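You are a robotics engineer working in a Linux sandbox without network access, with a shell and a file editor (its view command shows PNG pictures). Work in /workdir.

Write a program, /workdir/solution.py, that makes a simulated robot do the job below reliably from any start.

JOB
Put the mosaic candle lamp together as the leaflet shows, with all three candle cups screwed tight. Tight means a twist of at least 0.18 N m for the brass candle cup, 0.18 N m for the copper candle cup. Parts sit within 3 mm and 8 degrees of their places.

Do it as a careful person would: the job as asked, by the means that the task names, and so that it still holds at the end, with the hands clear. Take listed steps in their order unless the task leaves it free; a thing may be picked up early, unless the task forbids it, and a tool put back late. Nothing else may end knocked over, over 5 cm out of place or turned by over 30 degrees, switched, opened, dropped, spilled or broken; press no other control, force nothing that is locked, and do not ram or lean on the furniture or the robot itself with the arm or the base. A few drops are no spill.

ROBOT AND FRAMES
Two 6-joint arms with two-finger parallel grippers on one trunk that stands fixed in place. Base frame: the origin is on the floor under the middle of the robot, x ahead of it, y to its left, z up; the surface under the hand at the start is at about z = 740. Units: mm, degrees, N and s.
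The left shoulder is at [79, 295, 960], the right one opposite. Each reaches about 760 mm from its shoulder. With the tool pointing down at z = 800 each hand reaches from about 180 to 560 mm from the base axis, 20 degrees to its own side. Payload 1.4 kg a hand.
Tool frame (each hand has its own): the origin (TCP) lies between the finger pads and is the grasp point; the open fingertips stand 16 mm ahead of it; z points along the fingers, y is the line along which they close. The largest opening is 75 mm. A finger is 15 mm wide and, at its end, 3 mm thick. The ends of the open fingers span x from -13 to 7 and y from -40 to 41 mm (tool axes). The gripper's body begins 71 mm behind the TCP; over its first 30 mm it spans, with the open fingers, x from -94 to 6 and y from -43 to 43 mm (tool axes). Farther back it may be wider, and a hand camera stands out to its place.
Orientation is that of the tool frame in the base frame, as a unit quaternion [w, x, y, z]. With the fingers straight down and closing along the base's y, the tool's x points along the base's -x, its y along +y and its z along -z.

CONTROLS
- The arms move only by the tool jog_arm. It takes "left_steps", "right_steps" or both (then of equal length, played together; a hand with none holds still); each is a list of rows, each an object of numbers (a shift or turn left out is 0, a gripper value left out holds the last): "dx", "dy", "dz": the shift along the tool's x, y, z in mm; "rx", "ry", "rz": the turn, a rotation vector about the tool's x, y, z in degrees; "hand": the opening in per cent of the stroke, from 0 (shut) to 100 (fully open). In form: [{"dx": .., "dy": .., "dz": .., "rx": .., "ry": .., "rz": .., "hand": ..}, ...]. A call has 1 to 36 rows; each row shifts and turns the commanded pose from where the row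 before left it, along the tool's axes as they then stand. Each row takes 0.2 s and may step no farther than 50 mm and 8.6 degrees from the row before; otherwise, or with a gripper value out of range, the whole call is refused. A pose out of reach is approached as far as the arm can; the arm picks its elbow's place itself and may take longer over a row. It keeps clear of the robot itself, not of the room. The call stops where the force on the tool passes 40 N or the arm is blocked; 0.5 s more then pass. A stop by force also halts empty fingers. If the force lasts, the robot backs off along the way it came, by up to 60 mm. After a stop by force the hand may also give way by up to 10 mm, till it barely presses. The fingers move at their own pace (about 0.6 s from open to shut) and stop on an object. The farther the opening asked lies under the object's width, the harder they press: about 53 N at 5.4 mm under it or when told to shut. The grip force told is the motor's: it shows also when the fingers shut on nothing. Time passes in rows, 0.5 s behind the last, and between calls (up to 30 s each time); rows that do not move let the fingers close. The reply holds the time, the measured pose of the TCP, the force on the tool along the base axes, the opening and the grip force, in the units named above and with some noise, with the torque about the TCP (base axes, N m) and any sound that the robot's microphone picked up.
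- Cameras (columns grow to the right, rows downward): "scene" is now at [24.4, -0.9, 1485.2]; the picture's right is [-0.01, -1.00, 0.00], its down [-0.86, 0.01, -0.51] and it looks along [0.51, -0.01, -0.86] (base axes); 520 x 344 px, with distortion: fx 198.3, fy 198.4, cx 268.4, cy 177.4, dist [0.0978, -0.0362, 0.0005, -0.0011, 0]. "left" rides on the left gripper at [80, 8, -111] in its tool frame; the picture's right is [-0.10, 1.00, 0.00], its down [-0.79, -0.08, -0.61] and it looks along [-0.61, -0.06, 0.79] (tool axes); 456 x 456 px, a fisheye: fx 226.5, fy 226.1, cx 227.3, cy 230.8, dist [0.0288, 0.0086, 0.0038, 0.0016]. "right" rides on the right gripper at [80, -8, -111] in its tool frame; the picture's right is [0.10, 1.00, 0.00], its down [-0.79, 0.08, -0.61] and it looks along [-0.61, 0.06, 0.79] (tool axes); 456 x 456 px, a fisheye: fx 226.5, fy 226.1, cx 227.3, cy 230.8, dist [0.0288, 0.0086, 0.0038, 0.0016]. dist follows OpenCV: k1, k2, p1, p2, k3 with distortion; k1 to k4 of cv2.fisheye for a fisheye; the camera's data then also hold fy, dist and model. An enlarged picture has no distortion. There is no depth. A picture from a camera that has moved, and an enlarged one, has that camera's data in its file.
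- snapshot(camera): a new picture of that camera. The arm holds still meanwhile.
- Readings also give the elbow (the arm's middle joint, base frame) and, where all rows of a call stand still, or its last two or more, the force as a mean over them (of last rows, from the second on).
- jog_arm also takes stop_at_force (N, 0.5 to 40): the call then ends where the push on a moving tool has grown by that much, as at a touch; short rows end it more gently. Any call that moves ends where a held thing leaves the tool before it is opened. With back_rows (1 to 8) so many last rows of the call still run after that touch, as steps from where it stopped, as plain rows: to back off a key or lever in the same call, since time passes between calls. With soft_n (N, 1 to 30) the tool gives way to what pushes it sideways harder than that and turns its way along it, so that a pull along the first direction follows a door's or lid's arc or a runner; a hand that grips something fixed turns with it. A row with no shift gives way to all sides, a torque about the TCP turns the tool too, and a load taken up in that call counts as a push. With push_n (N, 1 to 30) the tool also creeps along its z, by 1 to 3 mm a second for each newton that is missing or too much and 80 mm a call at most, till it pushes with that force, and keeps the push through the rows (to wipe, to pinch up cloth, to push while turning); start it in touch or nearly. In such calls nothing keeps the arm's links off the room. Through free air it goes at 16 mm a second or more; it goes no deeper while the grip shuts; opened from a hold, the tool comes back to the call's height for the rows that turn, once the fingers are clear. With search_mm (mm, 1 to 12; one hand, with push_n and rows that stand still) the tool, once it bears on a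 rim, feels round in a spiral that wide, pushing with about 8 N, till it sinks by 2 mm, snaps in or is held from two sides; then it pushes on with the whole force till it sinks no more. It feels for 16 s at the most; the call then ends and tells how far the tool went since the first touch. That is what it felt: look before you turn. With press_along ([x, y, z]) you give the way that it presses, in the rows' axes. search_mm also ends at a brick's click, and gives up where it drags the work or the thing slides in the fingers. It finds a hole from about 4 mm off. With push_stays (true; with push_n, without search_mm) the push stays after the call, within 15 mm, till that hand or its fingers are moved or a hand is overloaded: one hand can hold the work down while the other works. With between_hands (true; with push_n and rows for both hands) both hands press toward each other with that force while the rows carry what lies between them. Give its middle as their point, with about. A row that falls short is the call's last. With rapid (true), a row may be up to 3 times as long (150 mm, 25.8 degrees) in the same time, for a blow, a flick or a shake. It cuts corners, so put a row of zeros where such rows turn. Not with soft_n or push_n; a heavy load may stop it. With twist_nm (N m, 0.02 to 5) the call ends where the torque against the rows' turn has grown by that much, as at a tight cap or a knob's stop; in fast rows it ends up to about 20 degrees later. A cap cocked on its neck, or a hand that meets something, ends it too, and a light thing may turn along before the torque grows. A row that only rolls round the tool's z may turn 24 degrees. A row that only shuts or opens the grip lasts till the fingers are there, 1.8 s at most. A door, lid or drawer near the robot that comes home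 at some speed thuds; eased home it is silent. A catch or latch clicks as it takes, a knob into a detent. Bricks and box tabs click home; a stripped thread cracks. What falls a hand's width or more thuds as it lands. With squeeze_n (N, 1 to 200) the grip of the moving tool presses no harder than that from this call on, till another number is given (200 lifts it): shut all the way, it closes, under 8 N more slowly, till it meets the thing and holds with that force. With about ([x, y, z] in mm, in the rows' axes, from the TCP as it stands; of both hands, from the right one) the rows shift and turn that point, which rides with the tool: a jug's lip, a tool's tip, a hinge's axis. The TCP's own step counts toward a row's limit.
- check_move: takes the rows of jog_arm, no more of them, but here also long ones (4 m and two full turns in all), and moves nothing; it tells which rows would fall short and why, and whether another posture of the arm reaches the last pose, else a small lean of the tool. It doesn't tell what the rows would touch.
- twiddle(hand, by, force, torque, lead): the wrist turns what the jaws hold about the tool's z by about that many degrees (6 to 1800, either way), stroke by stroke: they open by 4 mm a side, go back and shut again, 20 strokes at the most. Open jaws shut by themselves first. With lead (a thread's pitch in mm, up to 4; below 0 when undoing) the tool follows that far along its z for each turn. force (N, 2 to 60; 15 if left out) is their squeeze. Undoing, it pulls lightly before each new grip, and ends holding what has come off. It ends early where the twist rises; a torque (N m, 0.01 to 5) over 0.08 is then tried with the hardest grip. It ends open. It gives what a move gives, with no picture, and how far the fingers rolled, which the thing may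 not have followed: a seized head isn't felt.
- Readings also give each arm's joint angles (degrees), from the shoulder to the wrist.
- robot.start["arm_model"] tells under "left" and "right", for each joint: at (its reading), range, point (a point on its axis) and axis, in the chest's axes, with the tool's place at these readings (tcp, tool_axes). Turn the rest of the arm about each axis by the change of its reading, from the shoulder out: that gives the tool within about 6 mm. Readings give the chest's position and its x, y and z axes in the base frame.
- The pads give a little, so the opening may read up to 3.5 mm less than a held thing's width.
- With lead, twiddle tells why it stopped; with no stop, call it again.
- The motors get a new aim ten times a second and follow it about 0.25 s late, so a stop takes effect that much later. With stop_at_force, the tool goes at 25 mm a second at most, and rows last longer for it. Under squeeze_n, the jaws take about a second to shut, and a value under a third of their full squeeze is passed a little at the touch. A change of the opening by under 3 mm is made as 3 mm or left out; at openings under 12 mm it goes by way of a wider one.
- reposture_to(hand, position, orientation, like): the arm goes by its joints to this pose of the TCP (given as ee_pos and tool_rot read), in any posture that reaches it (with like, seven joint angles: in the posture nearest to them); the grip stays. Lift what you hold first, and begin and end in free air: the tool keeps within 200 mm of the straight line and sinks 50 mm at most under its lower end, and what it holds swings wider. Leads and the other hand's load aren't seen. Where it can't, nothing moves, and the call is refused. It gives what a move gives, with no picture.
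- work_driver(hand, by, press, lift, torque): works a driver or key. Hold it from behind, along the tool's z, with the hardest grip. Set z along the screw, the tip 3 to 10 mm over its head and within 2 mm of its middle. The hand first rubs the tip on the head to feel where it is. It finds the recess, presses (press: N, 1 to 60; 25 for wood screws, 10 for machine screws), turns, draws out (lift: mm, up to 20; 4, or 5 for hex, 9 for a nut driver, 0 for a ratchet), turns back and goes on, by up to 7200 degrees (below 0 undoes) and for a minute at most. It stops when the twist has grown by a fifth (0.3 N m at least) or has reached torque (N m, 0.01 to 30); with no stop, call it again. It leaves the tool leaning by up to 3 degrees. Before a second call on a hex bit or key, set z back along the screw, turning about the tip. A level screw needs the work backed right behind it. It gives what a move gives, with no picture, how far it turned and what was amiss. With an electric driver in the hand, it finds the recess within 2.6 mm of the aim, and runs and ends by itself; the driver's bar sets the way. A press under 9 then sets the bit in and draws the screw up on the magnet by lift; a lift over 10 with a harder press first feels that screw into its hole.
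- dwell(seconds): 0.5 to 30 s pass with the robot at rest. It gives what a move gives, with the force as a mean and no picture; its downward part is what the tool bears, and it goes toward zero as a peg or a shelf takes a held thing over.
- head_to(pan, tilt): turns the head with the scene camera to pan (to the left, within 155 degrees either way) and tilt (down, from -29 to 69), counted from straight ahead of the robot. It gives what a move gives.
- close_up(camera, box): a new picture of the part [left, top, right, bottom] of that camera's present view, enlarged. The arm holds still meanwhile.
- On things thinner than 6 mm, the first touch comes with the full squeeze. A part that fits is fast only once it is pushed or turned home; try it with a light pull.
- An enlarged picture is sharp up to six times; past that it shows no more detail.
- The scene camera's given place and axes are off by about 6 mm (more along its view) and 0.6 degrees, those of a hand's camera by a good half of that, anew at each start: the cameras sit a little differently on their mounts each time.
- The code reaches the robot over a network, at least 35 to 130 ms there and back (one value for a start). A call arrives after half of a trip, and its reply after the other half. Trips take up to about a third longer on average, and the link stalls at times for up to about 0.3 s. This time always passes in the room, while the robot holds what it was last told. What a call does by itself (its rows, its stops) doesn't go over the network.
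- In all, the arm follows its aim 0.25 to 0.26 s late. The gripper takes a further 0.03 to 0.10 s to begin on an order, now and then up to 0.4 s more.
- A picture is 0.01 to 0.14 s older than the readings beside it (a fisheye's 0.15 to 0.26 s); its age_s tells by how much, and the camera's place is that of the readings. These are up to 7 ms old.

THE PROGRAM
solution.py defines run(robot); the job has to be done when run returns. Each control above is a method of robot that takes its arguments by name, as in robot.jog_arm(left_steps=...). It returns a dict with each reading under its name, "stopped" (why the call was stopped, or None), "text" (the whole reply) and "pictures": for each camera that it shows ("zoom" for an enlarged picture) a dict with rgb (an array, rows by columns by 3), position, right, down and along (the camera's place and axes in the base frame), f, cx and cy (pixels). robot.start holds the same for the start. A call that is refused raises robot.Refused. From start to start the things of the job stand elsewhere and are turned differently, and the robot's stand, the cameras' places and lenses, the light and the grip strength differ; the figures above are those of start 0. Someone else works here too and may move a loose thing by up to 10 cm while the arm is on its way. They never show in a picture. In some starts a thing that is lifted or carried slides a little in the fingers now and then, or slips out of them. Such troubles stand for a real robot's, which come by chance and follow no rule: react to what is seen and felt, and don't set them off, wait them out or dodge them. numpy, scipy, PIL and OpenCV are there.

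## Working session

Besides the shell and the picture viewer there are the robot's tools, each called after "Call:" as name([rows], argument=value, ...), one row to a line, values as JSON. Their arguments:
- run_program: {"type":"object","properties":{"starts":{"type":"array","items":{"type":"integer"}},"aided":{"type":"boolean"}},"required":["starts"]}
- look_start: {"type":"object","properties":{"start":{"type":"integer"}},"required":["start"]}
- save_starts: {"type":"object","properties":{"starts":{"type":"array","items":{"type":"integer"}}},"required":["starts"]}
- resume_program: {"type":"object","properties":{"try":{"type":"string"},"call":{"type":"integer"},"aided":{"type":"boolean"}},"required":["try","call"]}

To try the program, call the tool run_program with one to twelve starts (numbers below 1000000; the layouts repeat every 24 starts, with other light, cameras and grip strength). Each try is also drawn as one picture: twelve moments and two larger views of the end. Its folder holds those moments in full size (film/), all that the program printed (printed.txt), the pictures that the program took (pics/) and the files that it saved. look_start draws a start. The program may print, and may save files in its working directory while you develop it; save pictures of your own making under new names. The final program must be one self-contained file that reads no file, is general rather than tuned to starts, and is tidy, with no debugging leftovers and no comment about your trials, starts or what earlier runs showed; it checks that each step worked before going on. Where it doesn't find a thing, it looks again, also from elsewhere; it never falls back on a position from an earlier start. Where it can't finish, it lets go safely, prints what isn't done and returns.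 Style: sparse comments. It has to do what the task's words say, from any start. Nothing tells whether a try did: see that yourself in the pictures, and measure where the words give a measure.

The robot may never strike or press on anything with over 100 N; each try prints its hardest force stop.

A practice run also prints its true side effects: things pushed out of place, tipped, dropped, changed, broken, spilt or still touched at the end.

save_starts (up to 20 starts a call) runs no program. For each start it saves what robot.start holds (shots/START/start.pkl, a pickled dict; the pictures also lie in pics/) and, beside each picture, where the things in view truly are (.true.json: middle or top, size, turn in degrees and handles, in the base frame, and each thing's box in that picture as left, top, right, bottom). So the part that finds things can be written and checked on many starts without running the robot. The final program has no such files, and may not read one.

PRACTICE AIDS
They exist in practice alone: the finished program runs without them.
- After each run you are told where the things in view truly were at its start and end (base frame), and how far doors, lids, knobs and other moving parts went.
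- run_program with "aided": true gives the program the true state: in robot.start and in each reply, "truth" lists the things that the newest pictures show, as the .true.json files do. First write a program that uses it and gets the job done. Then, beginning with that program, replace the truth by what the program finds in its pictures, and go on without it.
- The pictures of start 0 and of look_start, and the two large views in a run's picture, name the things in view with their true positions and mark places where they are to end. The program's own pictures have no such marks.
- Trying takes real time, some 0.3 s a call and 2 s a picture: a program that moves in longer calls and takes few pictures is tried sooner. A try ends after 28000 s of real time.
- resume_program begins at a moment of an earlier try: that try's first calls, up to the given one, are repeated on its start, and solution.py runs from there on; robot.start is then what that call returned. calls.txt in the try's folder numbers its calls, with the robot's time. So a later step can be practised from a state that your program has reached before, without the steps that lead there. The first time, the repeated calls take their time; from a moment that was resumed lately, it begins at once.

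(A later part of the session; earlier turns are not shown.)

```bash
cd /workdir; cat src/10_base.py src/20_shapes.py
```

```text
"""Assembles the mosaic candle lamp with two soft arms, guided by the cameras."""
import functools
import itertools

import cv2
import numpy as np
from scipy.spatial import ConvexHull
from scipy.spatial.transform import Rotation

TABLE = 740.0
SIDE = {"left": 1, "right": -1}
EX, EY, EZ = np.eye(3)
rad, deg, norm = np.radians, np.degrees, np.linalg.norm


class Trouble(Exception):
    """A step did not work; it may be tried again."""


# ---------------------------------------------------------------- poses (4 x 4)

def unit(v):
    return v / (norm(v, axis=-1, keepdims=True) + 1e-12)


def pose(p=(0, 0, 0), R=np.eye(3)):
    p, R = np.asarray(p, float), np.asarray(R, float)
    T = np.zeros(np.broadcast_shapes(p.shape[:-1], R.shape[:-2]) + (4, 4))
    T[..., :3, :3], T[..., :3, 3], T[..., 3, 3] = R, p, 1
    return T


def spin(axis, angle):
    """Turn about the x, y or z axis (0, 1, 2), in radians."""
    c, s = np.cos(angle), np.sin(angle)
    T = np.tile(np.eye(4), np.shape(angle) + (1, 1))
    i, j = (axis + 1) % 3, (axis + 2) % 3
    T[..., i, i], T[..., i, j], T[..., j, i], T[..., j, j] = c, -s, s, c
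    return T


def inv(T):
    R = np.swapaxes(T[..., :3, :3], -1, -2)
    return pose(-(R @ T[..., :3, 3:])[..., 0], R)


def apply(T, X):
    return np.asarray(X, float) @ np.swapaxes(T[..., :3, :3], -1, -2) + (T[..., None, :3, 3] if T.ndim > 2 else T[:3, 3])


def rotvec(T):
    return Rotation.from_matrix(T[..., :3, :3]).as_rotvec()


def nudge(x, pivot):
    """Motion that turns by x[3:] about the pivot and shifts by x[:3]."""
    R = Rotation.from_rotvec(x[3:]).as_matrix()
    return pose(pivot + x[:3] - R @ pivot, R)


def twist(T, pivot):
    return np.r_[apply(T, pivot) - pivot, rotvec(T)]


def between(A, B, t):
    t = np.asarray(t, float)[..., None]
    return pose(A[:3, 3] + t * (B - A)[:3, 3], A[:3, :3] @ Rotation.from_rotvec(t * rotvec(inv(A) @ B)).as_matrix())


def swing(a, b):
    """Shortest rotation vector from direction a to direction b."""
    return unit(np.cross(a, b)) * np.arccos(np.clip(a @ b, -1, 1))


def lean(T):
    return deg(np.arccos(np.clip(T[2, 2], -1, 1)))


def heading(v):
    return np.arctan2(v[..., 1], v[..., 0])


def wrap(a, period=2 * np.pi):
    return (a + period / 2) % period - period / 2


def up(z):
    return pose(np.multiply.outer(z, EZ))


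# ---------------------------------------------------------------- arm kinematics

Q_LOW, Q_HIGH = rad([-148, -88, 2, -88, 2, -118]), rad([173, 118, 175, 88, 178, 118])
UPPER_ARM, FOREARM, ELBOW_BEND = 264.0, np.hypot(245, 60), np.arctan2(60, 245)
TOOL = pose([166.3, 0, -44]) @ spin(1, np.pi / 2)
DOWN = spin(1, np.pi)


def shoulder(side):
    return np.array([60.0, 300 * side, 960])


def frames(side, q):
    """Frames of the six joints, then of the tool."""
    F = [pose(shoulder(side)) @ spin(2, -side * q[..., 0])]
    for offset, axis, angle in (([20, 0, 0], 1, q[..., 1]), ([0, 0, UPPER_ARM], 1, q[..., 2] - np.pi / 2),
                                ([245, 0, 60], 1, q[..., 3]), ([74, 0, 0], 2, side * (q[..., 4] - np.pi / 2)),
                                ([0, 0, 0], 0, -side * q[..., 5])):
        F.append(F[-1] @ pose(offset) @ spin(axis, angle))
    return F + [F[-1] @ TOOL]


def joints(side, T, error=None):
    """Joint angles for tool poses, and the room left to the nearest limit in degrees."""
    x, y, z = (T[..., :3, k] for k in range(3))
    w = T[..., :3, 3] - 44 * x - 166.3 * z - shoulder(side)
    pan = heading(w)
    c, s = np.cos(pan), np.sin(pan)
    pitch = np.arctan2(-z[..., 2], z[..., 0] * c + z[..., 1] * s)
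    yaw = np.arcsin(np.clip(z[..., 1] * c - z[..., 0] * s, -1, 1))
    out, high = np.hypot(w[..., 0], w[..., 1]) - 20 - 74 * np.cos(pitch), w[..., 2] + 74 * np.sin(pitch)
    cos = (out ** 2 + high ** 2 - UPPER_ARM ** 2 - FOREARM ** 2) / (2 * UPPER_ARM * FOREARM)
    bend = np.arccos(np.clip(cos, -1, 1))
    lift = np.arctan2(out, high) - np.arctan2(FOREARM * np.sin(bend), UPPER_ARM + FOREARM * np.cos(bend))
    top = np.stack([np.sin(pitch) * c, np.sin(pitch) * s, np.cos(pitch)], -1)
    roll = np.arctan2(-(y * top).sum(-1), -(x * top).sum(-1))
    elbow = bend + ELBOW_BEND
    q = np.stack([-side * pan, lift, elbow, pitch + np.pi / 2 - lift - elbow, np.pi / 2 + side * yaw, side * roll], -1)
    if error:
        q = q - error(q - error(q))
        bend = q[..., 2] - ELBOW_BEND
    room = deg(np.minimum(q - Q_LOW, Q_HIGH - q).min(-1))
    return q, np.minimum(room, np.minimum(deg(bend) - 10, 25 + 100 * (1 - cos)) - 1000 * np.maximum(cos - 1, 0))


def aimed(yaw, tilt):
    """Tool attitude: fingers down, then swung toward the heading yaw by tilt."""
    return spin(2, yaw) @ spin(1, -tilt) @ DOWN


# ---------------------------------------------------------------- shapes

def box_corners(low, high):
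    return np.where(np.indices((2, 2, 2)).reshape(3, -1).T, high, low)


class Lathe:
    """Turned part. The outline runs anticlockwise in (radius, height, mark); a mark of 1 is a
    ring that shows, 0 shows only on the silhouette, -1 is never relied on."""

    def __init__(self, *outline):
        outline = np.array(outline, float)
        self.P, self.mark = outline[:, :2], outline[:, 2]
        step = np.roll(self.P, -1, 0) - self.P
        self.length, self.normal = norm(step, axis=1), unit(step[:, ::-1] * [1, -1])
        (_, z0), (r, z1) = self.P.min(0), self.P.max(0)
        self.low, self.high = np.array([-r, -r, z0]), np.array([r, r, z1])
        grid = np.zeros((int((z1 - z0) * 5) + 12, int(r * 5) + 12), np.uint8)
        cv2.fillPoly(grid, [np.round((self.P - [0, z0 - 1]) * 80).astype(np.int32)], 1, shift=4)
        self.grid = cv2.erode(grid, np.ones((3, 3), np.uint8)) > 0
        rings = [apply(spin(2, np.linspace(0, 2 * np.pi, 21)), [[r, 0, z]])[:, 0] for r, z in self.P]
        self.pieces = [np.vstack([rings[i - 1], rings[i]]) for i in range(len(rings)) if self.normal[i - 1, 0] > .05]

    def inside(self, X):
        i = ((X[..., 2] - self.low[2] + 1) * 5 + .5).astype(int).clip(0, self.grid.shape[0] - 1)
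        j = (np.hypot(X[..., 0], X[..., 1]) * 5 + .5).astype(int).clip(0, self.grid.shape[1] - 1)
        return self.grid[i, j]

    def edges(self, eye, step):
        """Points and tangents of the rings and silhouette lines seen from the eye."""
        away, toward = np.hypot(eye[0], eye[1]) + 1e-9, heading(eye)
        out = [np.zeros((0, 6))]
        for i, (r, z) in enumerate(self.P):
            n, m, j = self.normal[i], self.normal[i - 1], (i + 1) % len(self.P)
            if r > 1 and self.mark[i] >= 0:
                a = np.linspace(0, 2 * np.pi, max(16, int(2 * np.pi * r / step)), endpoint=False)
                u = away * np.cos(a - toward) - r
                f, g = n[0] * u + n[1] * (eye[2] - z) > 0, m[0] * u + m[1] * (eye[2] - z) > 0
                a = a[f | g if self.mark[i] else f ^ g]
                out.append(np.c_[r * np.cos(a), r * np.sin(a), 0 * a + z, -np.sin(a), np.cos(a), 0 * a])
            if n[0] > .05 and max(self.mark[i], self.mark[j]) >= 0:
                cos = (r - n[1] * (eye[2] - z) / n[0]) / away
                count = int(self.length[i] / step + .5)
                if abs(cos) < .97 and count:
                    rr, zz = (self.P[i] + np.outer((np.arange(count) + .5) / count, self.P[j] - self.P[i])).T
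                    for a in (toward + np.arccos(cos), toward - np.arccos(cos)):
                        along = [-n[1] * np.cos(a), -n[1] * np.sin(a), n[0]]
                        out.append(np.c_[rr * np.cos(a), rr * np.sin(a), zz, np.tile(along, (count, 1))])
        return np.vstack(out)


class Block:
    """Box, maybe with a square hole down its middle; axes names the directions of its useful edges."""

    def __init__(self, low, high, hole=0, axes=(0, 1, 2)):
        self.low, self.high, self.hole, self.axes = np.array(low, float), np.array(high, float), hole, axes
        self.pieces = [box_corners(self.low, self.high)]

    def inside(self, X):
        solid = ((X > self.low + .25) & (X < self.high - .25)).all(-1)
        return solid & (np.abs(X[..., :2]).max(-1) > self.hole + .25) if self.hole else solid

    def edges(self, eye, step):
        boxes = [(self.low, self.high, self.axes)]
        if self.hole:
            boxes.append((np.r_[-self.hole, -self.hole, self.high[2]], np.r_[self.hole, self.hole, self.high[2]], (0, 1)))
        out = []
        for low, high, axes in boxes:
            for k in axes:
                i, j = (k + 1) % 3, (k + 2) % 3
                count = max(2, int((high - low)[k] / step))
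                for a in {low[i], high[i]}:
                    for b in {low[j], high[j]}:
                        line = np.zeros((count, 6))
                        line[:, i], line[:, j], line[:, 3 + k] = a, b, 1
                        line[:, k] = np.linspace(low[k] + 1, high[k] - 1, count)
                        out.append(line)
        return np.vstack(out)


class Wire:
    """Outline that hides nothing."""

    def __init__(self, corners):
        self.P, self.low, self.high = corners, corners.min(0), corners.max(0)

    def inside(self, X):
        return np.zeros(X.shape[:-1], bool)

    def edges(self, eye, step):
        return np.array([(*p, *unit(b - a)) for a, b in zip(self.P, self.P[1:]) for p in np.linspace(a, b, 9)[1::2]])


def hides(shape, X, eye):
    """Which points lie behind the shape, both in the shape's frame."""
    d = unit(eye - X) + 1e-9
    a, b = (shape.low - X) / d, (shape.high - X) / d
    near, far = np.maximum(np.minimum(a, b).max(1), .5), np.minimum(np.maximum(a, b).min(1), norm(eye - X, axis=1))
    hit = far > near
    t = near[hit, None] + (far - near)[hit, None] * np.linspace(0, 1, 48)
    hit[hit] = shape.inside(X[hit, None] + d[hit, None] * t[..., None]).any(1)
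    return hit


FINGERTIP = np.array([(-23.7, 0, -9.3), (-16, 0, 2.4), (-10.5, 0, 8.9), (-6, 0, 13.4), (0, 0, 15.4), (7, 0, 14.6), (7, 1.9, 15.4), (7, 2.8, 13.9),
                      (7, 3.4, 8.9), (7, 4.1, 3.1), (7, 5.4, -4.9), (7, 6.7, -11.6), (7, 8.2, -15.9), (7, 11.5, -23.6)])
ARM_REACH = 95.0
HERE = np.eye(4)
BAR_END = Lathe((0, 0, 0), (16, 0, 0), (16, 11, 0), (15.2, 12, 1), (0, 12, 0))
STUD = Lathe((0, 12, -1), (3.8, 12, 0), (3.8, 15, 0), (2.9, 15, -1), (2.9, 24.3, 0), (2.3, 25, 1), (0, 25, 0))
FOOT_BASE = Lathe((0, 0, 0), (72, 0, 0), (72, 7, 0), (68, 11.5, 0), (45, 19, 0), (22, 25, 0), (22, 32, 1), (0, 32, 0))
ROD_SQUARE = Block((-4, -4, 32), (4, 4, 114), axes=(2,))
ROD_ROUND = Lathe((0, 114, -1), (3.9, 114, 0), (3.9, 171.5, 0), (3.1, 172.5, 1), (0, 172.5, 0))
SHAPES = {
    "foot": [(FOOT_BASE, HERE), (ROD_SQUARE, HERE), (ROD_ROUND, HERE)],
    "bell": [(Lathe((6, 0, 1), (21, 0, 0), (21, 7, 0), (21.8, 8.5, 0), (21, 9.3, 1), (13.5, 18.5, 0), (14, 26, 1), (6, 26, 1)), HERE)],
    "ball": [(Lathe((6, 0, 1), (13, 0, 0), (21.5, 8, 0), (22.7, 10.5, 1), (25, 16, 0), (25, 28, 0), (22.7, 33.5, 1), (21.5, 36, 1),
                    (13, 44, 1), (6, 44, 1)), HERE)],
    "bar": [(Block((-15, -16, 0), (15, 16, 12), hole=4.4), HERE)]
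    + [(Block((x, -7.3, 0), (x + 66, 7.3, 11.6), axes=(0,)), HERE) for x in (-81, 15)]
    + [(shape, pose([x, 0, 0])) for x in (-ARM_REACH, ARM_REACH) for shape in (BAR_END, STUD)],
    "column": [(Lathe((4.2, 0, 1), (14, 0, 0), (14, 9, 1), (9.2, 14, 1), (9.2, 31, 0), (14, 36, 0), (14, 45, 1), (4.2, 45, 1)), HERE)],
    "pan": [(Lathe((4.2, 0, 0), (29, 0, 0), (29.5, 10.5, 0), (30.1, 11.2, 0), (29.3, 12, 0), (27.2, 12, 0), (26.3, 2.5, -1), (4.2, 2.5, 1)), HERE)],
    "cup": [(Lathe((4, 0, 1), (12.7, 0, 1), (12.7, 31, 0), (14, 34, 1), (10.6, 34, 1), (10, 30, -1), (10, 16, -1), (3.3, 16, -1)), HERE)],
    "candle": [(Lathe((0, 0, 0), (9.1, 0, 0), (9.1, 39.5, 0), (.7, 43.5, -1), (.7, 48, 0), (0, 48, 0)), HERE)],
    "shade": [(Lathe((21, 0, -1), (24, 0, 0), (24.5, 10, 0), (27.7, 20, 0), (29.3, 30, 0), (29.8, 38, 0), (29.1, 46, 0), (27.1, 56, 0),
                     (23.7, 66, 0), (22, 72, 0), (22.6, 80, 1), (18.6, 80, 1), (22, 40, -1)), HERE)],
}
EXTENT = {kind: (np.min([T[:3, 3] + s.low for s, T in parts], 0), np.max([T[:3, 3] + s.high for s, T in parts], 0))
          for kind, parts in SHAPES.items()}
HEIGHT = {kind: high[2] for kind, (_, high) in EXTENT.items()}
```

```bash
cd /workdir; cat src/50_robot.py src/60_things.py
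```

```text
# ---------------------------------------------------------------- arms and cameras

STROKE = 75.0


class Rig:
    """The link to the robot, with its newest readings."""

    def __init__(self, robot):
        self.robot, self.reply, self.belief = robot, robot.start, Belief()
        self.arms = [Arm(self, name) for name in SIDE]
        self.head = Head(self)

    def call(self, name, **arguments):
        try:
            reply = getattr(self.robot, name)(**arguments)
        except self.robot.Refused as refusal:
            raise Trouble(f"{name} refused: {refusal}") from None
        if "left_ee_pos" in reply:
            self.reply = reply
        return reply

    def picture(self, camera, box=None):
        if box is None:
            return self.call("snapshot", camera=camera)["pictures"][camera]
        return self.call("close_up", camera=camera, box=[int(b) for b in box])["pictures"]["zoom"]


class Camera:
    """Takes pictures and places them where the camera is believed to be."""

    def view(self, picture, read=None):
        view = View(picture, screens=self.screens())
        view.slot, view.model = self.slot, self.model(view.T if read is None else read)
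        view.T = view.model(self.rig.belief.x[self.slot])
        return view

    def blind_view(self):
        return self.view(self.sample, self.camera_read)

    def snapshot(self):
        return self.view(self.rig.picture(self.name))

    def close_up(self, points):
        wide = self.blind_view()
        U = wide.project(points)
        half = np.clip(((U.max(0) - U.min(0)) / wide.size).max() / 2, 1 / 12, .36) * wide.size
        middle = np.clip((U.max(0) + U.min(0)) / 2, half + 1, wide.size - half - 1)
        return self.view(self.rig.picture(self.name, np.r_[middle - half, middle + half]))


class Head(Camera):
    def __init__(self, rig):
        self.rig, self.name, self.sample = rig, "scene", rig.reply["pictures"]["scene"]
        self.slot = rig.belief.add(np.zeros(6), SCENE_DOUBT)

    @property
    def camera_read(self):
        return View(self.sample).T

    def model(self, read):
        return lambda x: read @ nudge(x, np.zeros(3))

    def screens(self):
        return []

    def turn(self, pan, tilt):
        self.rig.call("head_to", pan=pan, tilt=tilt)
        self.rig.call("dwell", seconds=.5)
        self.sample = self.rig.picture("scene")
        return self.view(self.sample)


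class Arm(Camera):
    def __init__(self, rig, name):
        self.rig, self.name, self.side, self.sample = rig, name, SIDE[name], rig.reply["pictures"][name]
        self.mount, self.aim, self.load = inv(self.read) @ View(self.sample).T, self.read, None
        belief, self.way_out = rig.belief, (0, STROKE)
        self.slot = belief.add(ARM_GUESS, ARM_DOUBT)
        # The readings are truest in the middle of the arm's own side of the table.
        middle = pose([430, 300 * self.side, 800]) @ DOWN
        q = joints(self.side, middle)[0]
        H = belief.slopes(self.slot, lambda x: true_tool(self.side, q, x), middle[:3, 3])[:3]
        belief.learn(H, H @ belief.P @ H.T + 9 * np.eye(3), (middle - true_tool(self.side, q, self.errors))[:3, 3], 0)

    def reading(self, key):
        return self.rig.reply[f"{self.name}_{key}"]

    @property
    def read(self):
        return pose(self.reading("ee_pos"), Rotation.from_quat(np.roll(self.reading("tool_rot"), -1)).as_matrix())

    @property
    def q(self):
        return joints(self.side, self.read)[0]

    @property
    def gap(self):
        return self.reading("finger_gap")

    @property
    def errors(self):
        return self.rig.belief.x[self.slot]

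    @property
    def tool(self):
        return true_tool(self.side, self.q, self.errors)

    @property
    def camera_read(self):
        return self.read @ self.mount

    def model(self, read):
        q = joints(self.side, read @ inv(self.mount))[0]
        return lambda x: true_tool(self.side, q, x) @ nudge(x[14:], LENS) @ self.mount

    def screens(self):
        return gripper_screens(self.tool, self.gap)

    def solve(self, T):
        """Joint readings at which the tool truly stands at T, and the room left to the limits."""
        x = self.errors
        q, room = joints(self.side, inv(nudge(x[8:14], shoulder(self.side))) @ T, lambda q: droop(self.side, q, x))
        return q, room

    def reading_at(self, T):
        return frames(self.side, self.solve(T)[0])[6]

    def play(self, path, opening=None, rest=1, **options):
        """Commands these poses (as read) row by row; tells why it stopped early, if it did."""
        path = np.array([self.aim, *path])
        steps = inv(path[:-1]) @ path[1:]
        rows = [dict(zip(("dx", "dy", "dz", "rx", "ry", "rz"), map(float, [*s[:3, 3], *deg(rotvec(s))]))) for s in steps]
        rows += [{"dz": 0.0} for _ in range(rest)]
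        if opening is not None:
            rows[0]["hand"] = float(np.clip(opening / STROKE, 0, 1) * 100)
        for first in range(0, len(rows), 36):
            stopped = self.rig.call("jog_arm", **{self.name + "_steps": rows[first:first + 36]}, **options)["stopped"]
            if stopped:
                break
        self.aim = self.read if stopped or "push_n" in options else path[-1]
        return stopped

    def shift(self, start, end, pace=25, **options):
        """Moves the command along a straight line by as much as takes the tool from start to end."""
        count = int(max(norm((end - start)[:3, 3]) / pace, deg(norm(rotvec(inv(start) @ end))) / 7)) + 1
        path = self.reading_at(between(start, end, np.arange(count + 1) / count))
        return self.play(path[1:] @ inv(path[0]) @ self.aim, **options)

    def line(self, T, **options):
        return self.shift(self.tool, T, **options)

    def miss(self, T):
        d = inv(T) @ self.tool
        return norm(d[:3, 3]) + deg(norm(rotvec(d)))

    def settle(self, T, within=1.0, tries=5):
        for _ in range(tries):
            if self.miss(T) < within:
                break
            self.line(T)

    def lower(self, goal, step=3, steer=1.0):
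        """Sinks to the goal, or till something bears the hand; tells how far above the goal it stays."""
        strain, sent = 0, 0
        while True:
            T = self.tool
            height = (T - goal)[2, 3]
            if height < .7:
                return height
            drop = np.clip(height, 2, step)
            stopped = self.shift(T, up(-drop) @ between(T, up(height) @ goal, steer), rest=2)
            sent += drop
            strain = max(0, strain + drop - 1.3 * (T - self.tool)[2, 3]) * (sent > 6)
            if stopped or strain > 3:
                self.shift(T, up(strain) @ T)
                return (self.tool - goal)[2, 3]

    def sweep(self, stations, **options):
        """Moves through these joint angles."""
        path, q = [], self.q
        for goal in stations:
            count = 1
            while True:
                poses = frames(self.side, np.linspace(q, goal, count + 1))[6]
                steps = inv(poses[:-1]) @ poses[1:]
                if norm(steps[:, :3, 3], axis=1).max() < 36 and deg(norm(rotvec(steps), axis=1)).max() < 7.5:
                    break
                count += 1
            path, q = [*path, *poses[1:]], goal
        lag = between(inv(self.read) @ self.aim, HERE, np.minimum(np.arange(1, len(path) + 1) / 6, 1))
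        stopped = self.play(np.array(path) @ lag, rest=3, **options)
        self.aim = between(self.aim, self.read, .3)
        return stopped

    def fingers(self, opening, **options):
        self.play([], opening, **options)


# ---------------------------------------------------------------- things, and looking at them

PLAY = np.square([.8, .8, 1, *rad([.12, .12, .12])])


class Thing:
    """A part. Its seat is its pose on what carries it: an arm, another part, or else its own
    place (x, y, turn) on the table."""

    def __init__(self, belief, kind, colour):
        self.belief, self.kind, self.colour = belief, kind, colour
        self.slot, self.seat, self.carrier, self.fitted = belief.add(np.zeros(3), np.ones(3)), HERE, None, False

    def __str__(self):
        return f"{self.colour} {self.kind}"

    def put(self, base, seat=HERE, doubt=2):
        self.seat, self.carrier = seat, None
        self.belief.reset(self.slot, [*base[:2, 3], heading(base[:3, 0])], 0)
        self.loosen(doubt)

    def loosen(self, doubt):
        turns = .02 if abs(self.seat[2, 2]) < .9 or self.kind == "bar" else .002 * (self.kind == "foot")
        self.belief.P[self.slot, self.slot] += np.square([doubt, doubt, doubt * turns])

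    def model(self, x):
        return pose([x[0], x[1], TABLE]) @ spin(2, x[2]) @ self.seat

    @property
    def T(self):
        if self.carrier is None:
            return self.model(self.belief.x[self.slot])
        return (self.carrier.tool if isinstance(self.carrier, Arm) else self.carrier.T) @ self.seat

    @property
    def bodies(self):
        return solids(self.kind, self.T)

    @property
    def middle(self):
        return apply(self.T, [0, 0, HEIGHT[self.kind] / 2])

    def corners(self, margin=0):
        low, high = EXTENT[self.kind]
        return apply(self.T, box_corners(low - margin, high + margin))

    def spread(self, view, pivot):
        """How the thing's pose in the view depends on the belief, and how uncertain it is."""
        H = self.belief.slopes(self.slot, self.model, pivot) - self.belief.slopes(view.slot, view.model, pivot)
        return H, H @ self.belief.P @ H.T + np.diag(PLAY)


class Fingers(Thing):
    """An arm's own fingertips, which show how its camera sits."""

    def __init__(self, arm):
        self.belief, self.slot, self.carrier = arm.rig.belief, arm.slot, None
        self.model = functools.partial(true_tool, arm.side, arm.q)
        self.wires = [Wire((FINGERTIP + [0, arm.gap / 2, 0]) * [1, side, 1]) for side in (1, -1)]

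    def learn(self, arm):
        view = arm.close_up(apply(self.T, np.vstack([wire.P for wire in self.wires]) * 1.15))
        view.screens = ()
        fit = Sighting([view], self, [(wire, self.T) for wire in self.wires], self.T[:3, 3], search=7)
        if fit.match > .5 and fit.surprise < 5:
            fit.accept()


class Sighting(Fit):
    """Fit of bodies that go with a thing to views taken from one place."""

    def __init__(self, views, thing, bodies, pivot, others=(), search=0, start=HERE):
        for view in views:
            view.T = view.model(thing.belief.x[view.slot])
        self.thing, (self.H, self.spread) = thing, thing.spread(views[0], pivot)
        super().__init__(views, bodies, pivot, self.spread, search, others, start=start)
        self.found, self.left = twist(self.M, pivot), np.linalg.inv(self.info / 4 + self.prior)
        self.surprise = np.sqrt(self.found @ self.prior @ self.found)

    def accept(self):
        """Learns from the fit, and gives the thing's pose just as it was seen."""
        view, belief = self.views[0], self.thing.belief
        seen = inv(view.T) @ self.M @ self.thing.T
        belief.learn(self.H, self.spread, self.found, self.left)
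        return view.model(belief.x[view.slot]) @ seen
```

```bash
cd /workdir; cat src/80_bench.py src/85_hands.py
```

```text
# ---------------------------------------------------------------- keeping track of the things

GOOD_MATCH = .38
PLATFORM = (Block((-180, -450, 600), (172, 450, 850)), HERE)


class Bench(Planner):
    """Moves the arms about in free air and keeps the places of the things up to date."""

    def __init__(self, rig):
        super().__init__(rig)
        self.missing = [Thing(rig.belief, *part) for part in PARTS]
        self.foot, self.top, self.alarms, self.stale = self.missing[0], None, [], True
        self.foot.fitted = True

    def others(self, *skip):
        return self.walls + [body for thing in self.things if thing not in skip for body in thing.bodies]

    def travel(self, arm, T, opening=None):
        q, room = arm.solve(T)
        if room < -3:
            raise Trouble(f"the {arm.name} arm cannot reach there")
        if arm.sweep(self.route(arm, q, max(arm.gap, opening or 0)), opening=opening):
            raise Trouble(f"the {arm.name} arm met something")

    def park(self, arm):
        if arm.miss(parking(arm.side)) > 70:
            self.travel(arm, parking(arm.side))

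    def use(self, arm):
        self.park(self.rig.arms[arm.side > 0])

    def lose(self, thing):
        self.things.remove(thing)
        self.missing.append(thing)
        thing.carrier, self.stale = None, True

    def gather(self, chart, region):
        """Looks for the missing parts in a chart."""
        wanted = [(thing.kind, thing.colour) for thing in self.missing]
        for part, base, seat, _ in find(chart, region, wanted, [PLATFORM, *self.others()]):
            thing = next(thing for thing in self.missing if (thing.kind, thing.colour) == part)
            thing.put(base, seat, 12)
            fit = Sighting([chart], thing, thing.bodies, thing.middle, self.others())
            if fit.match > .3 and fit.surprise < 2:
                fit.accept()
            self.missing.remove(thing)
            self.things.append(thing)

    def survey(self):
        """Charts the table with the head camera, and with the hands' where that is not enough."""
        head = self.rig.head
        for arm in self.rig.arms:
            self.park(arm)
        wide = head.turn(0, 58)
        chart = Chart([head.close_up(apply(wide.T, np.array([[u - .3, v - .198, 1], [u + .3, v + .198, 1]]) * 800))
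                       for v in (-.195, .185) for u in (-.575, 0, .575)])
        if self.top is None:
            self.top = chart.table_top()
            self.walls = chart.leaflet(self.top)
        for thing in self.loose():
            shown = chart.draw(thing.bodies) > 0
            if (chart.draw(self.others(thing))[shown] > 0).mean() < .4:
                fit = Sighting([chart], thing, thing.bodies, thing.middle, self.others(thing))
                if fit.match < .3 or chart.solid[shown].mean() < .5:
                    self.lose(thing)
        self.gather(chart, self.top)
        for y, x, tilt in ((230, 480, 20), (-230, 480, 20), (380, 330, -5), (-380, 330, -5), (150, 330, -5), (-150, 330, -5), (150, 600, 45), (-150, 600, 45)):
            arm, T = self.rig.arms[y < 0], pose([x, y, 1030]) @ aimed(0, rad(tilt))
            if self.missing and effort(arm, T[None], 60, self.rows(), [0])[0] < NEVER:
                self.use(arm)
                self.travel(arm, T)
                self.gather(Chart([arm.snapshot()]), self.top)
        self.stale = False

    def glance(self, arm, spot):
        """Makes sure that nothing unknown lies near the spot."""
        chart = Chart([arm.snapshot()])
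        known = morph(chart.draw([PLATFORM, *self.others()]), cv2.MORPH_DILATE, disc(14))
        X = on_table(*np.nonzero(morph(chart.solid & self.top & ~known, cv2.MORPH_OPEN, disc(5))))
        near = norm(X[:, :2] - spot[:2], axis=1) < 170
        for alarm in self.alarms:
            near &= norm(X - alarm, axis=1) > 25
        if near.any():
            self.alarms += list(X[near][::max(1, near.sum() // 20)])
            self.stale = True
            raise Trouble("something has been moved")

    def look(self, arm, thing, riders=(), frame=None, pivot=None, tries=2):
        """Takes a close look at a thing and what rides on it, and gives its pose as seen."""
        group = [thing, *riders]
        frame, pivot = (thing.corners(), thing.middle) if frame is None else (frame, pivot)
        for attempt in range(tries):
            if attempt:
                thing.loosen(7)
            search = min(3 + 3 * np.sqrt(np.diag(thing.spread(arm.blind_view(), pivot)[1])[:3].max()), 32)
            view = arm.close_up((frame[:, None] + box_corners(-search, search)).reshape(-1, 3))
            fit = Sighting([view], thing, [body for each in group for body in each.bodies], pivot, self.others(*group), search)
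            if fit.match > GOOD_MATCH and fit.count > 40 and fit.surprise < 5:
                return fit.accept()
        return None

    def sight(self, arm, thing):
        """As look, for a thing that has to be there."""
        seen = self.look(arm, thing)
        if seen is None:
            if not thing.fitted:
                self.lose(thing)
            raise Trouble(f"the {thing} is not where it was")
        return seen

    def facing_right(self, arm, thing):
        """Checks which end of a lying part is which, and puts that right."""
        view = arm.close_up(thing.corners(8))
        flips = [nudge(np.r_[np.zeros(5), turn], thing.middle) @ thing.T for turn in (0, np.pi)]
        fits = [Fit([view], solids(thing.kind, T), thing.middle, (4, 4, 1, .01, .01, .2), 8, self.others(thing)) for T in flips]
        wrong = fits[1].match > max(fits[0].match, GOOD_MATCH)
        if wrong:
            thing.put(fits[1].M @ flips[1] @ inv(thing.seat), thing.seat)
        return not wrong

    def in_hand(self, arm):
        """Measures how the load sits between the fingers; tells whether it was seen there."""
        thing, tool = arm.load, arm.tool
        axes, pads = np.kron(np.eye(2), tool[:3, :3]), apply(tool, [0, 0, 6])
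        turns = [np.zeros(3), *(rad(a) * tool[:3, 1] for a in (-40, -20, 20, 40)), *(rad(a) * EZ for a in (-18, 18))]
        for slide, count in ((3, 1), (10, len(turns))) if arm.gap > 4 else ():
            view = arm.close_up(thing.corners(slide + 2))
            doubt = axes @ np.diag(np.square([slide, 1.5, slide, slide / 100, slide / 50, slide / 100])) @ axes.T
            fit = max((Fit([view], solids(thing.kind, nudge(np.r_[0, 0, 0, turn], pads) @ thing.T), pads, doubt, slide + 1)
                       for turn in turns[:count]), key=lambda fit: fit.match)
            if fit.match > GOOD_MATCH + .1 * (count == 1):
                thing.seat = inv(tool) @ fit.M @ fit.bodies[0][1]
                return True
        return False

    def square_rod(self, arms):
        """Measures how the square part of the rod is turned."""
        foot, belief = self.foot, self.rig.belief
        for arm, yaws in itertools.product(arms, (range(-30, 31, 15), (-75, -60, 60, 75), (-120, -90, 90, 120))):
            if self.viewpoint(arm, foot, yaws, [15, 30, 45, 60], [120, 160, 200, 240]) and self.look(arm, foot) is not None:
                view = arm.close_up(apply(foot.T, box_corners([-12, -12, 85], [12, 12, 140])))
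                fits = [Fit([view], solids("foot", foot.T @ turn)[1:], foot.middle, (1, 1, .01, .003, .003, .15), 2, self.others(foot))
                        for turn in spin(2, rad(np.arange(0, 90, 10)))]
                match, turn = np.array([(fit.match, heading((fit.M @ fit.bodies[0][1])[:3, 0])) for fit in fits]).T
                best = match.argmax()
                belief.reset(foot.slot[2:], turn[best], .01)
                if match[best] > match[np.abs(wrap(turn - turn[best], np.pi / 2)) > .08].max(initial=.5) + .08:
                    return

    def viewpoint(self, arm, thing, yaws, tilts, heights):
        """Goes to a safe pose from which the arm's camera shows the thing."""
        poses = np.array([pose([*thing.middle[:2], TABLE + height]) @ spin(2, rad(yaw)) @ pose([back, 0, 0]) @ aimed(0, rad(tilt))
                          for yaw in yaws for tilt in tilts for height in heights
                          for back in [100 - (height + 100) * np.tan(rad(min(tilt + 25, 55)))]])
        costs = effort(arm, poses, 60, self.rows() + [0, 0, 0, 0, 0, 20, 0, 20], [0], 2)
        if costs.min() < NEVER:
            self.use(arm)
            self.travel(arm, poses[costs.argmin()], 60)
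        return costs.min() < NEVER

    def calibrate(self, arm):
        """Looks at a few things from several postures, to learn how arm and camera are off."""
        marks = sorted((thing for thing in self.loose() if thing.kind not in ("cup", "bar")),
                       key=lambda thing: norm(thing.middle[:2] - [430, 250 * arm.side]))
        for yaw, tilt in ((0, 0), (-80, -22), (80, -22), (0, 45), (80, 20), (-80, 20)):
            if any(self.viewpoint(arm, mark, [yaw - 15, yaw, yaw + 15], [tilt], [150, 190]) for mark in marks[:4]):
                if not yaw and not tilt:
                    Fingers(arm).learn(arm)
                view = arm.blind_view()
                shown = [thing for thing in marks if view.shows(thing.corners(10), 50).all()]
                for thing in sorted(shown, key=lambda thing: norm(thing.middle - view.eye))[:3]:
                    if self.look(arm, thing) is None:
                        marks.remove(thing)
                        self.lose(thing)


# ---------------------------------------------------------------- picking up, setting down and sliding

SQUEEZE = {"shade": 25, "candle": 15}


def righted(tool, thing, goal):
    """The tool pose, near the planned one, that brings the held part to the goal."""
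    T, axis = tool @ thing.seat, goal[:3, 2]
    if abs(axis[2]) < .9:
        axis = apply(spin(2, heading(T[:3, 2]) - heading(axis)), axis)
    turn = nudge(np.r_[np.zeros(3), swing(T[:3, 2], axis)], np.zeros(3))
    if thing.kind == "bar":
        turn = spin(2, wrap(heading(goal[:3, 0]) - heading((turn @ T)[:3, 0]), np.pi)) @ turn
    middle = [0, 0, HEIGHT[thing.kind] / 2]
    return pose(apply(goal, middle) - apply(turn @ T, middle)) @ turn @ tool


class Hands(Bench):
    def hover(self, arm, T, opening):
        """Goes to a pose from which the hand will work straight down, and notes the way back."""
        self.travel(arm, T, None if arm.load else opening)
        arm.way_out = T[2, 3], opening

    def go(self, arm, T):
        if arm.line(T, rest=2):
            raise Trouble(f"the {arm.name} hand met something")
        arm.settle(T, 3, 2)

    def rise(self, arm):
        T = arm.tool
        if arm.way_out[0] - T[2, 3] > 8:
            arm.shift(T, up(arm.way_out[0] - T[2, 3]) @ T, pace=14, rest=2)
        arm.way_out = 0, arm.way_out[1]

    def let_go(self, arm):
        arm.fingers(arm.way_out[1], rest=3)
        arm.load = None
        self.rise(arm)

    def roomy(self, thing, move, tool):
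        rows = self.rows([thing], self.things)
        return effort(move.arm, tool[None], move.grip.opening, rows, [0, 25])[0] < NEVER

    def take(self, thing, move):
        """Closes the hand on a part."""
        arm, grip, lift = move.arm, move.grip, lifts_for(thing.kind)[-1]
        lying = abs(thing.T[2, 2]) < .9
        self.use(arm)
        self.hover(arm, up(lift) @ thing.T @ move.hold, grip.opening)
        if lying and not self.facing_right(arm, thing):
            raise Trouble(f"the {thing} lies the other way round")
        seen = self.sight(arm, thing)
        self.glance(arm, thing.middle)
        if not self.roomy(thing, move, thing.T @ move.hold):
            raise Trouble(f"there is less room round the {thing} than it seemed")
        above = thing.corners()[:, 2].max() + 24 - (seen @ move.hold)[2, 3]
        for height in [above] * int(above < lift - 15) + [10]:
            self.go(arm, up(height) @ seen @ move.hold)
            seen = self.sight(arm, thing)
        arm.settle(up(8) @ seen @ move.hold, 2)
        if arm.lower(seen @ move.hold, 4) > 5:
            raise Trouble(f"the hand does not get down to the {thing}")
        arm.slack = inv(arm.read) @ arm.aim
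        arm.fingers(0, squeeze_n=SQUEEZE.get(thing.kind, 200), rest=4)
        if not grip.width - 7 < arm.gap < grip.width + (9 if lying else 3):
            thing.loosen(4)
            raise Trouble(f"the hand missed the {thing}")
        arm.width = arm.gap
        return seen

    def pick(self, thing, move):
        arm, seen = move.arm, self.take(thing, move)
        seat = inv(arm.tool) @ seen
        thing.carrier, thing.seat, arm.load = arm, pose(-apply(seat, [0, 0, HEIGHT[thing.kind] / 2]) * EY) @ seat, thing
        self.rise(arm)
        self.check_load(arm)

    def check_load(self, arm):
        thing = arm.load
        if not self.in_hand(arm):
            raise Trouble(f"the {thing} has slipped")

    def placing(self, thing, move, goal):
        place = righted(move.place, thing, goal)
        if not self.roomy(thing, move, up(2) @ place):
            raise Trouble(f"the {thing} sits badly in the hand")
        return place

    def set_down(self, thing, move):
        arm, goal = move.arm, move.goal
        self.hover(arm, up(100) @ self.placing(thing, move, goal), move.grip.opening)
        self.glance(arm, goal[:3, 3])
        self.check_load(arm)
        self.go(arm, up(18) @ self.placing(thing, move, goal))
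        self.check_load(arm)
        place = self.placing(thing, move, goal)
        arm.settle(up(14) @ place, 1.5)
        if arm.lower(up(-6) @ place) > 12:
            raise Trouble(f"something is in the way of the {thing}")
        seat = resting(thing.kind, min(PITCHES[thing.kind], key=lambda pitch: abs(pitch - lean(goal))))
        thing.put(pose(thing.middle) @ spin(2, heading(thing.T[:3, 0 if goal[2, 2] > .9 else 2])), seat)
        self.let_go(arm)
        self.sight(arm, thing)

    def unload(self, arm):
        """Frees a hand after a step has gone wrong."""
        thing = arm.load
        if thing is None:
            return self.let_go(arm) if arm.way_out[0] else None
        self.rise(arm)
        if not self.in_hand(arm):
            arm.load = None
            return self.lose(thing)
        move = self.carry(thing)
        if move is None:
            raise Trouble(f"no place to put the {thing} down")
        self.set_down(thing, move)

    def slide(self, thing, move):
        """Drags a heavy part over the table. The hand bears most of the foot's weight, or it would tip."""
        self.take(thing, move)
        arm, at = move.arm, move.arm.tool
        seat, level, share = inv(at) @ thing.T, at[2, 3], 13 if thing is self.foot else 0
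        path = [T for a, b in zip([at, *move.place], move.place) for T in between(a, b, [.5, 1])]
        try:
            for T in [at] * 5 + path + path[-1:] * 4:
                rise = arm.tool[2, 3] - level
                ease = np.clip((arm.reading("wrist_force")[2] + share) / 2, -3, np.clip(6 - rise, 0, 4)) if share else 0
                start = between(up(level - at[2, 3]) @ at, up(-rise) @ arm.tool, .3)
                if arm.shift(start, up(level + ease - T[2, 3]) @ T, pace=7, rest=0) or arm.miss(T) > 60 or arm.gap < arm.width - 5:
                    raise Trouble(f"the {thing} does not slide")
                at = T
        finally:
            flat = pose(((arm.tool - at) @ seat)[:3, 3] * [1, 1, 0]) @ at
            arm.play(between(arm.aim, arm.reading_at(flat) @ arm.slack, np.linspace(.125, 1, 8)), rest=2)
            thing.put(arm.tool @ seat, doubt=4)
            self.let_go(arm)
        self.sight(arm, thing)
```

```bash
cd /workdir; cat src/90_job.py src/65_space.py
```

```text
# ---------------------------------------------------------------- the job

class Job(Hands):
    def __init__(self, rig):
        super().__init__(rig)
        self.bar = next(thing for thing in self.missing if thing.kind == "bar")
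        self.stacks = {side: [] for side in (1, 0, -1)}

    def fetch(self, thing, target=None, entry=None, keep_out=(), depth=0):
        """Gets a part into the right hand for the target, or else out of the way."""
        for _ in range(10):
            move = self.carry(thing, target, entry, keep_out)
            if move is None:
                blockers, space = self.crowding(thing)
                if blockers and depth < 3:
                    for other in blockers:
                        self.fetch(other, keep_out=[*keep_out, space], depth=depth + 1)
                elif thing is self.bar:
                    self.haul(thing)
                else:
                    break
            else:
                self.pick(thing, move)
                if move.final:
                    return move
                self.set_down(thing, move)
                if target is None:
                    return None
        raise Trouble(f"no way to move the {thing}")

    def haul(self, thing):
        """Clears a way for the foot or the bar, and slides it."""
        for _ in range(8):
            move, blockers, space = self.drag_foot() if thing is self.foot else self.drag_bar(thing)
            if move is None:
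                break
            if thing is self.foot:
                self.site = move.goal
                blockers += [other for other in self.trapped() if other not in blockers]
            if not blockers:
                return self.slide(thing, move)
            for other in blockers:
                self.fetch(other, keep_out=[space])
        raise Trouble(f"no way to slide the {thing}")

    def anchor(self, side):
        return self.bar if side else self.foot

    def seat_for(self, side, z):
        """A place on the lamp, in its anchor's frame."""
        if side:
            return pose([np.sign(self.bar.T[1, 0]) * side * ARM_REACH, 0, z - self.bar.seat[2, 3]])
        return inv(self.foot.T) @ across(self.foot.T) @ up(z)

    def look_at_lamp(self, arm, side, top, tries=2):
        anchor = self.anchor(side)
        T = anchor.T @ self.seat_for(side, 0)
        low = [-34, -34, top - 30] if side or len(self.stacks[0]) > 3 else [-66, -66, 0]
        frame = np.vstack([apply(T, box_corners(low, np.abs(low))[::2]), apply(T, box_corners([-15, -15, top], [15, 15, top]))])
        return self.look(arm, anchor, self.stacks[side], frame, apply(T, [0, 0, top]), tries)

    def aside(self, arm, tool, points):
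        """The pose nearest to the given one from which the load does not hide the points."""
        view, rows = arm.blind_view(), self.rows()
        shifts = np.array([(x, y, 0) for x in range(-72, 73, 8) for y in range(-72, 73, 8)])
        for T in pose(shifts[np.argsort(norm(shifts, axis=1))]) @ tool:
            X = apply(arm.tool @ inv(T), points)
            if (view.shows(X).all() and not any(hides(shape, apply(inv(P), X), apply(inv(P), view.eye)).any() for shape, P in arm.load.bodies)
                    and effort(arm, T[None], arm.gap, rows, [0])[0] < NEVER
                    and clearance(carried(SKIN[arm.load.kind], T[None] @ arm.load.seat), rows)[0] > 4):
                return T
        return tool

    def seek(self, arm):
        """Feels round for the hole, and follows it down."""
        down = -arm.read[2, :3]
        arm.play([], rest=3, push_n=3, search_mm=4, press_along=[float(d) for d in down])

    def present(self, thing, move, side, z, top):
        """Brings the held part over its place; gives the tool's pose at which it would be home."""
        arm, anchor, seat, entry = move.arm, self.anchor(side), self.seat_for(side, z), top - z
        mouth = apply(anchor.T @ seat @ up(entry), box_corners([-9, -9, -6], [9, 9, 0]))
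        self.hover(arm, self.aside(arm, up(entry + 22) @ self.placing(thing, move, anchor.T @ seat), mouth), move.grip.opening)
        self.check_load(arm)
        anchor.loosen(1.5)
        if self.look_at_lamp(arm, side, top) is None:
            raise Trouble("the lamp is not where it was")
        self.go(arm, up(entry + 20) @ self.placing(thing, move, anchor.T @ seat))
        arm.settle(up(entry + 14) @ righted(move.place, thing, anchor.T @ seat), 1.5)
        seen = self.look_at_lamp(arm, side, top, 1)
        self.check_load(arm)
        return righted(move.place, thing, (anchor.T if seen is None else seen) @ seat)

    def thread_on(self, arm, place, entry):
        left = arm.lower(up(entry - 6) @ place, 2) + entry - 6
        for _ in range(4):
            if left < entry - 3:
                left = arm.lower(up(-5) @ place, 4, .3) - 5
            if left < 3:
                return
            self.seek(arm)
            left = (arm.tool - place)[2, 3]
        raise Trouble(f"the {arm.load} does not go on")

    def step(self, kind, colour, side, z, top):
        thing = max((thing for thing in self.loose() if (thing.kind, thing.colour) == (kind, colour)), key=lambda thing: side * thing.T[1, 3])
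        anchor = self.anchor(side)
        move = self.fetch(thing, anchor.T @ self.seat_for(side, z), top - z + 22)
        self.thread_on(move.arm, self.present(thing, move, side, z, top), top - z)
        thing.carrier, thing.seat, thing.fitted = anchor, self.seat_for(side, z), True
        if thing is self.bar:
            thing.put(thing.T, up(z), 1.5)
        else:
            self.stacks[side].append(thing)
        self.let_go(move.arm)
        self.look_at_lamp(move.arm, side, z + HEIGHT[kind])

    def attempt(self, task, *arguments, tries=8):
        """Does a task, tidying up and looking again whenever it goes wrong."""
        for _ in range(tries):
            try:
                for arm in self.rig.arms:
                    self.unload(arm)
                if self.stale:
                    self.survey()
                return task(*arguments)
            except Trouble as trouble:
                reason = trouble
        raise reason


# ---------------------------------------------------------------- free space

# Upright blocks with rounded corners: x, half length, half width, corner radius, bottom, top.
BLOCKS = {
    "foot": [(0, 0, 0, 72, 0, 12), (0, 0, 0, 66, 12, 17), (0, 0, 0, 50, 17, 25), (0, 0, 0, 22, 25, 32), (0, 4, 4, 0, 32, 114), (0, 0, 0, 4, 114, 173)],
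    "bell": [(0, 0, 0, 21.8, 0, 15), (0, 0, 0, 16, 15, 26)],
    "ball": [(0, 0, 0, 25, 0, 38), (0, 0, 0, 19, 38, 44)],
    "bar": [(0, 95, 7.5, 0, 0, 12), (0, 15, 16, 0, 0, 12), *[(x, 0, 0, r, 0, top) for x in (-95, 95) for r, top in ((16, 12), (4, 25))]],
    "column": [(0, 0, 0, 14, 0, 45)],
    "pan": [(0, 0, 0, 30, 0, 12)],
    "cup": [(0, 0, 0, 14, 0, 34)],
    "candle": [(0, 0, 0, 9.2, 0, 45)],
    "shade": [(0, 0, 0, 30, 0, 62), (0, 0, 0, 26, 62, 80)],
}
# The robot's platform, shoulders and mast: x, y, heading, half length, half width, corner radius, bottom, top.
ROBOT_BODY = np.array([(0, 0, 0, 180, 450, 5, 600, 862), (60, 300, 0, 0, 0, 80, 840, 1030), (60, -300, 0, 0, 0, 80, 840, 1030),
                       (-60, 0, 0, 0, 0, 70, 840, 1500)], float)


def parking(side):
    return pose([230, 480 * side, 1050]) @ aimed(rad(45 * side), rad(20))


def parked(side):
    return 170, 420 * side, 0, 0, 0, 130, 1020, 1400


def blocks(kind, T, pad=0):
    if T[2, 2] > .9:
        rows = [(*apply(T, [x, 0, 0])[:2], heading(T[:3, 0]), a, b, r, T[2, 3] + z0, T[2, 3] + z1) for x, a, b, r, z0, z1 in BLOCKS[kind]]
    else:
        low, high = EXTENT[kind]
        middle, half = apply(T, (low + high) / 2), (high - low) / 2
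        turn = heading(T[:3, 2 if abs(T[2, 2]) < .7 and kind != "bar" else 0])
        a, b, c = np.abs(spin(2, -turn)[:3, :3] @ T[:3, :3]) @ half
        rows = [(*middle[:2], turn, a, b, 0, middle[2] - c, middle[2] + c)]
    return np.array(rows, float) + [0, 0, 0, 0, 0, pad, -pad, pad]


def skin(kind):
    """Points on a part's outside, as spheres (x, y, z, radius)."""
    out = []
    for x, a, b, r, z0, z1 in BLOCKS[kind]:
        if r:
            turn = np.linspace(0, 2 * np.pi, int(r * .45) + 4, endpoint=False)
            ring = np.c_[x + r * np.cos(turn), r * np.sin(turn)]
        else:
            ring = [(x + u, v) for u in np.linspace(-a, a, int(a / 7) + 2) for v in (-b, b)]
        out += [(*p, z, 0) for p in ring for z in np.linspace(z0, z1, int((z1 - z0) / 25) + 2)]
    return np.array(out, float)


def finger_spheres():
    out = []
    for z in (14.5, 9, 2, -6, -16, -28, -42, -54, -64):
        back = np.interp(-z, [-16, 0, 42, 60], [-6, -14, -50, -94])
        r = np.interp(-z, [-16, 8, 70], [3, 7, 27]) / 2
        for x in np.linspace(7 - min(r, 6), back + min(r, 6), int((7 - back) / (9 - z / 6)) + 2):
            out += [(x, y, z, min(r, 6)) for y in {min(r, 6), 2 * r - min(r, 6)}]
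    return np.array(out)


SKIN = {kind: skin(kind) for kind in BLOCKS}
FINGER_SPHERES = finger_spheres()
PALM_SPHERES = np.array(
    [(x, y, -78, 8) for x in np.linspace(-88, 0, 7) for y in np.linspace(-38, 38, 6)]
    + [(x, y, -92, 12) for x in (-84, -44, -4) for y in (-33, 0, 33)]
    + [(-44, 0, -118, 34), (-44, 0, -180, 72), (86, -6, -120, 14.5), (86, 6, -120, 14.5)]
    + [(x, 0, -128, 8) for x in range(-5, 80, 12)], float)


def hand_spheres(opening):
    finger = FINGER_SPHERES + [0, opening / 2, 0, 0]
    return np.vstack([finger, finger * [1, -1, 1, 1], PALM_SPHERES])


def carried(spheres, T):
    X = apply(T, spheres[:, :3])
    return np.concatenate([X, np.broadcast_to(spheres[:, 3:], X.shape[:-1] + (1,))], -1)


def forearm(side, q):
    elbow, wrist = (F[:, None, :3, 3] for F in frames(side, q)[2:4])
    X = elbow + (wrist - elbow) * np.linspace(0, 1, 5)[:, None]
    return np.concatenate([X, X[..., :1] * 0 + 55], -1)


def gaps(S, rows, far=40):
    """Least distance from each set of spheres to each block, up to far."""
    out, shape = np.full((len(S), len(rows)), float(far)), S.shape[:2]
    x, y, z, size = np.ascontiguousarray(S.reshape(-1, 4).T, np.float32)
    low, owner = z - size, np.repeat(np.arange(shape[0]), shape[1])
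    for k, (cx, cy, turn, a, b, r, z0, z1) in enumerate(rows):
        i = np.flatnonzero(low < z1 + far)
        i = i[np.maximum(np.abs(x[i] - cx), np.abs(y[i] - cy)) - size[i] < a + b + r + far]
        if len(i):
            dx, dy, c, s = x[i] - cx, y[i] - cy, np.cos(turn), np.sin(turn)
            u, v = np.abs(dx * c + dy * s) - a, np.abs(dy * c - dx * s) - b
            flat = np.hypot(u.clip(0), v.clip(0)) + np.maximum(u, v).clip(max=0) - r
            high = np.maximum(z0 - z[i], z[i] - z1)
            np.minimum.at(out[:, k], owner[i], np.hypot(flat.clip(0), high.clip(0)) + np.maximum(flat, high).clip(max=0) - size[i])
    return out


def clearance(S, rows, far=40):
    return gaps(S, rows, far).min(1, initial=far)


def over_table(S):
    return (S[..., 2] - S[..., 3]).min(-1) - TABLE
```

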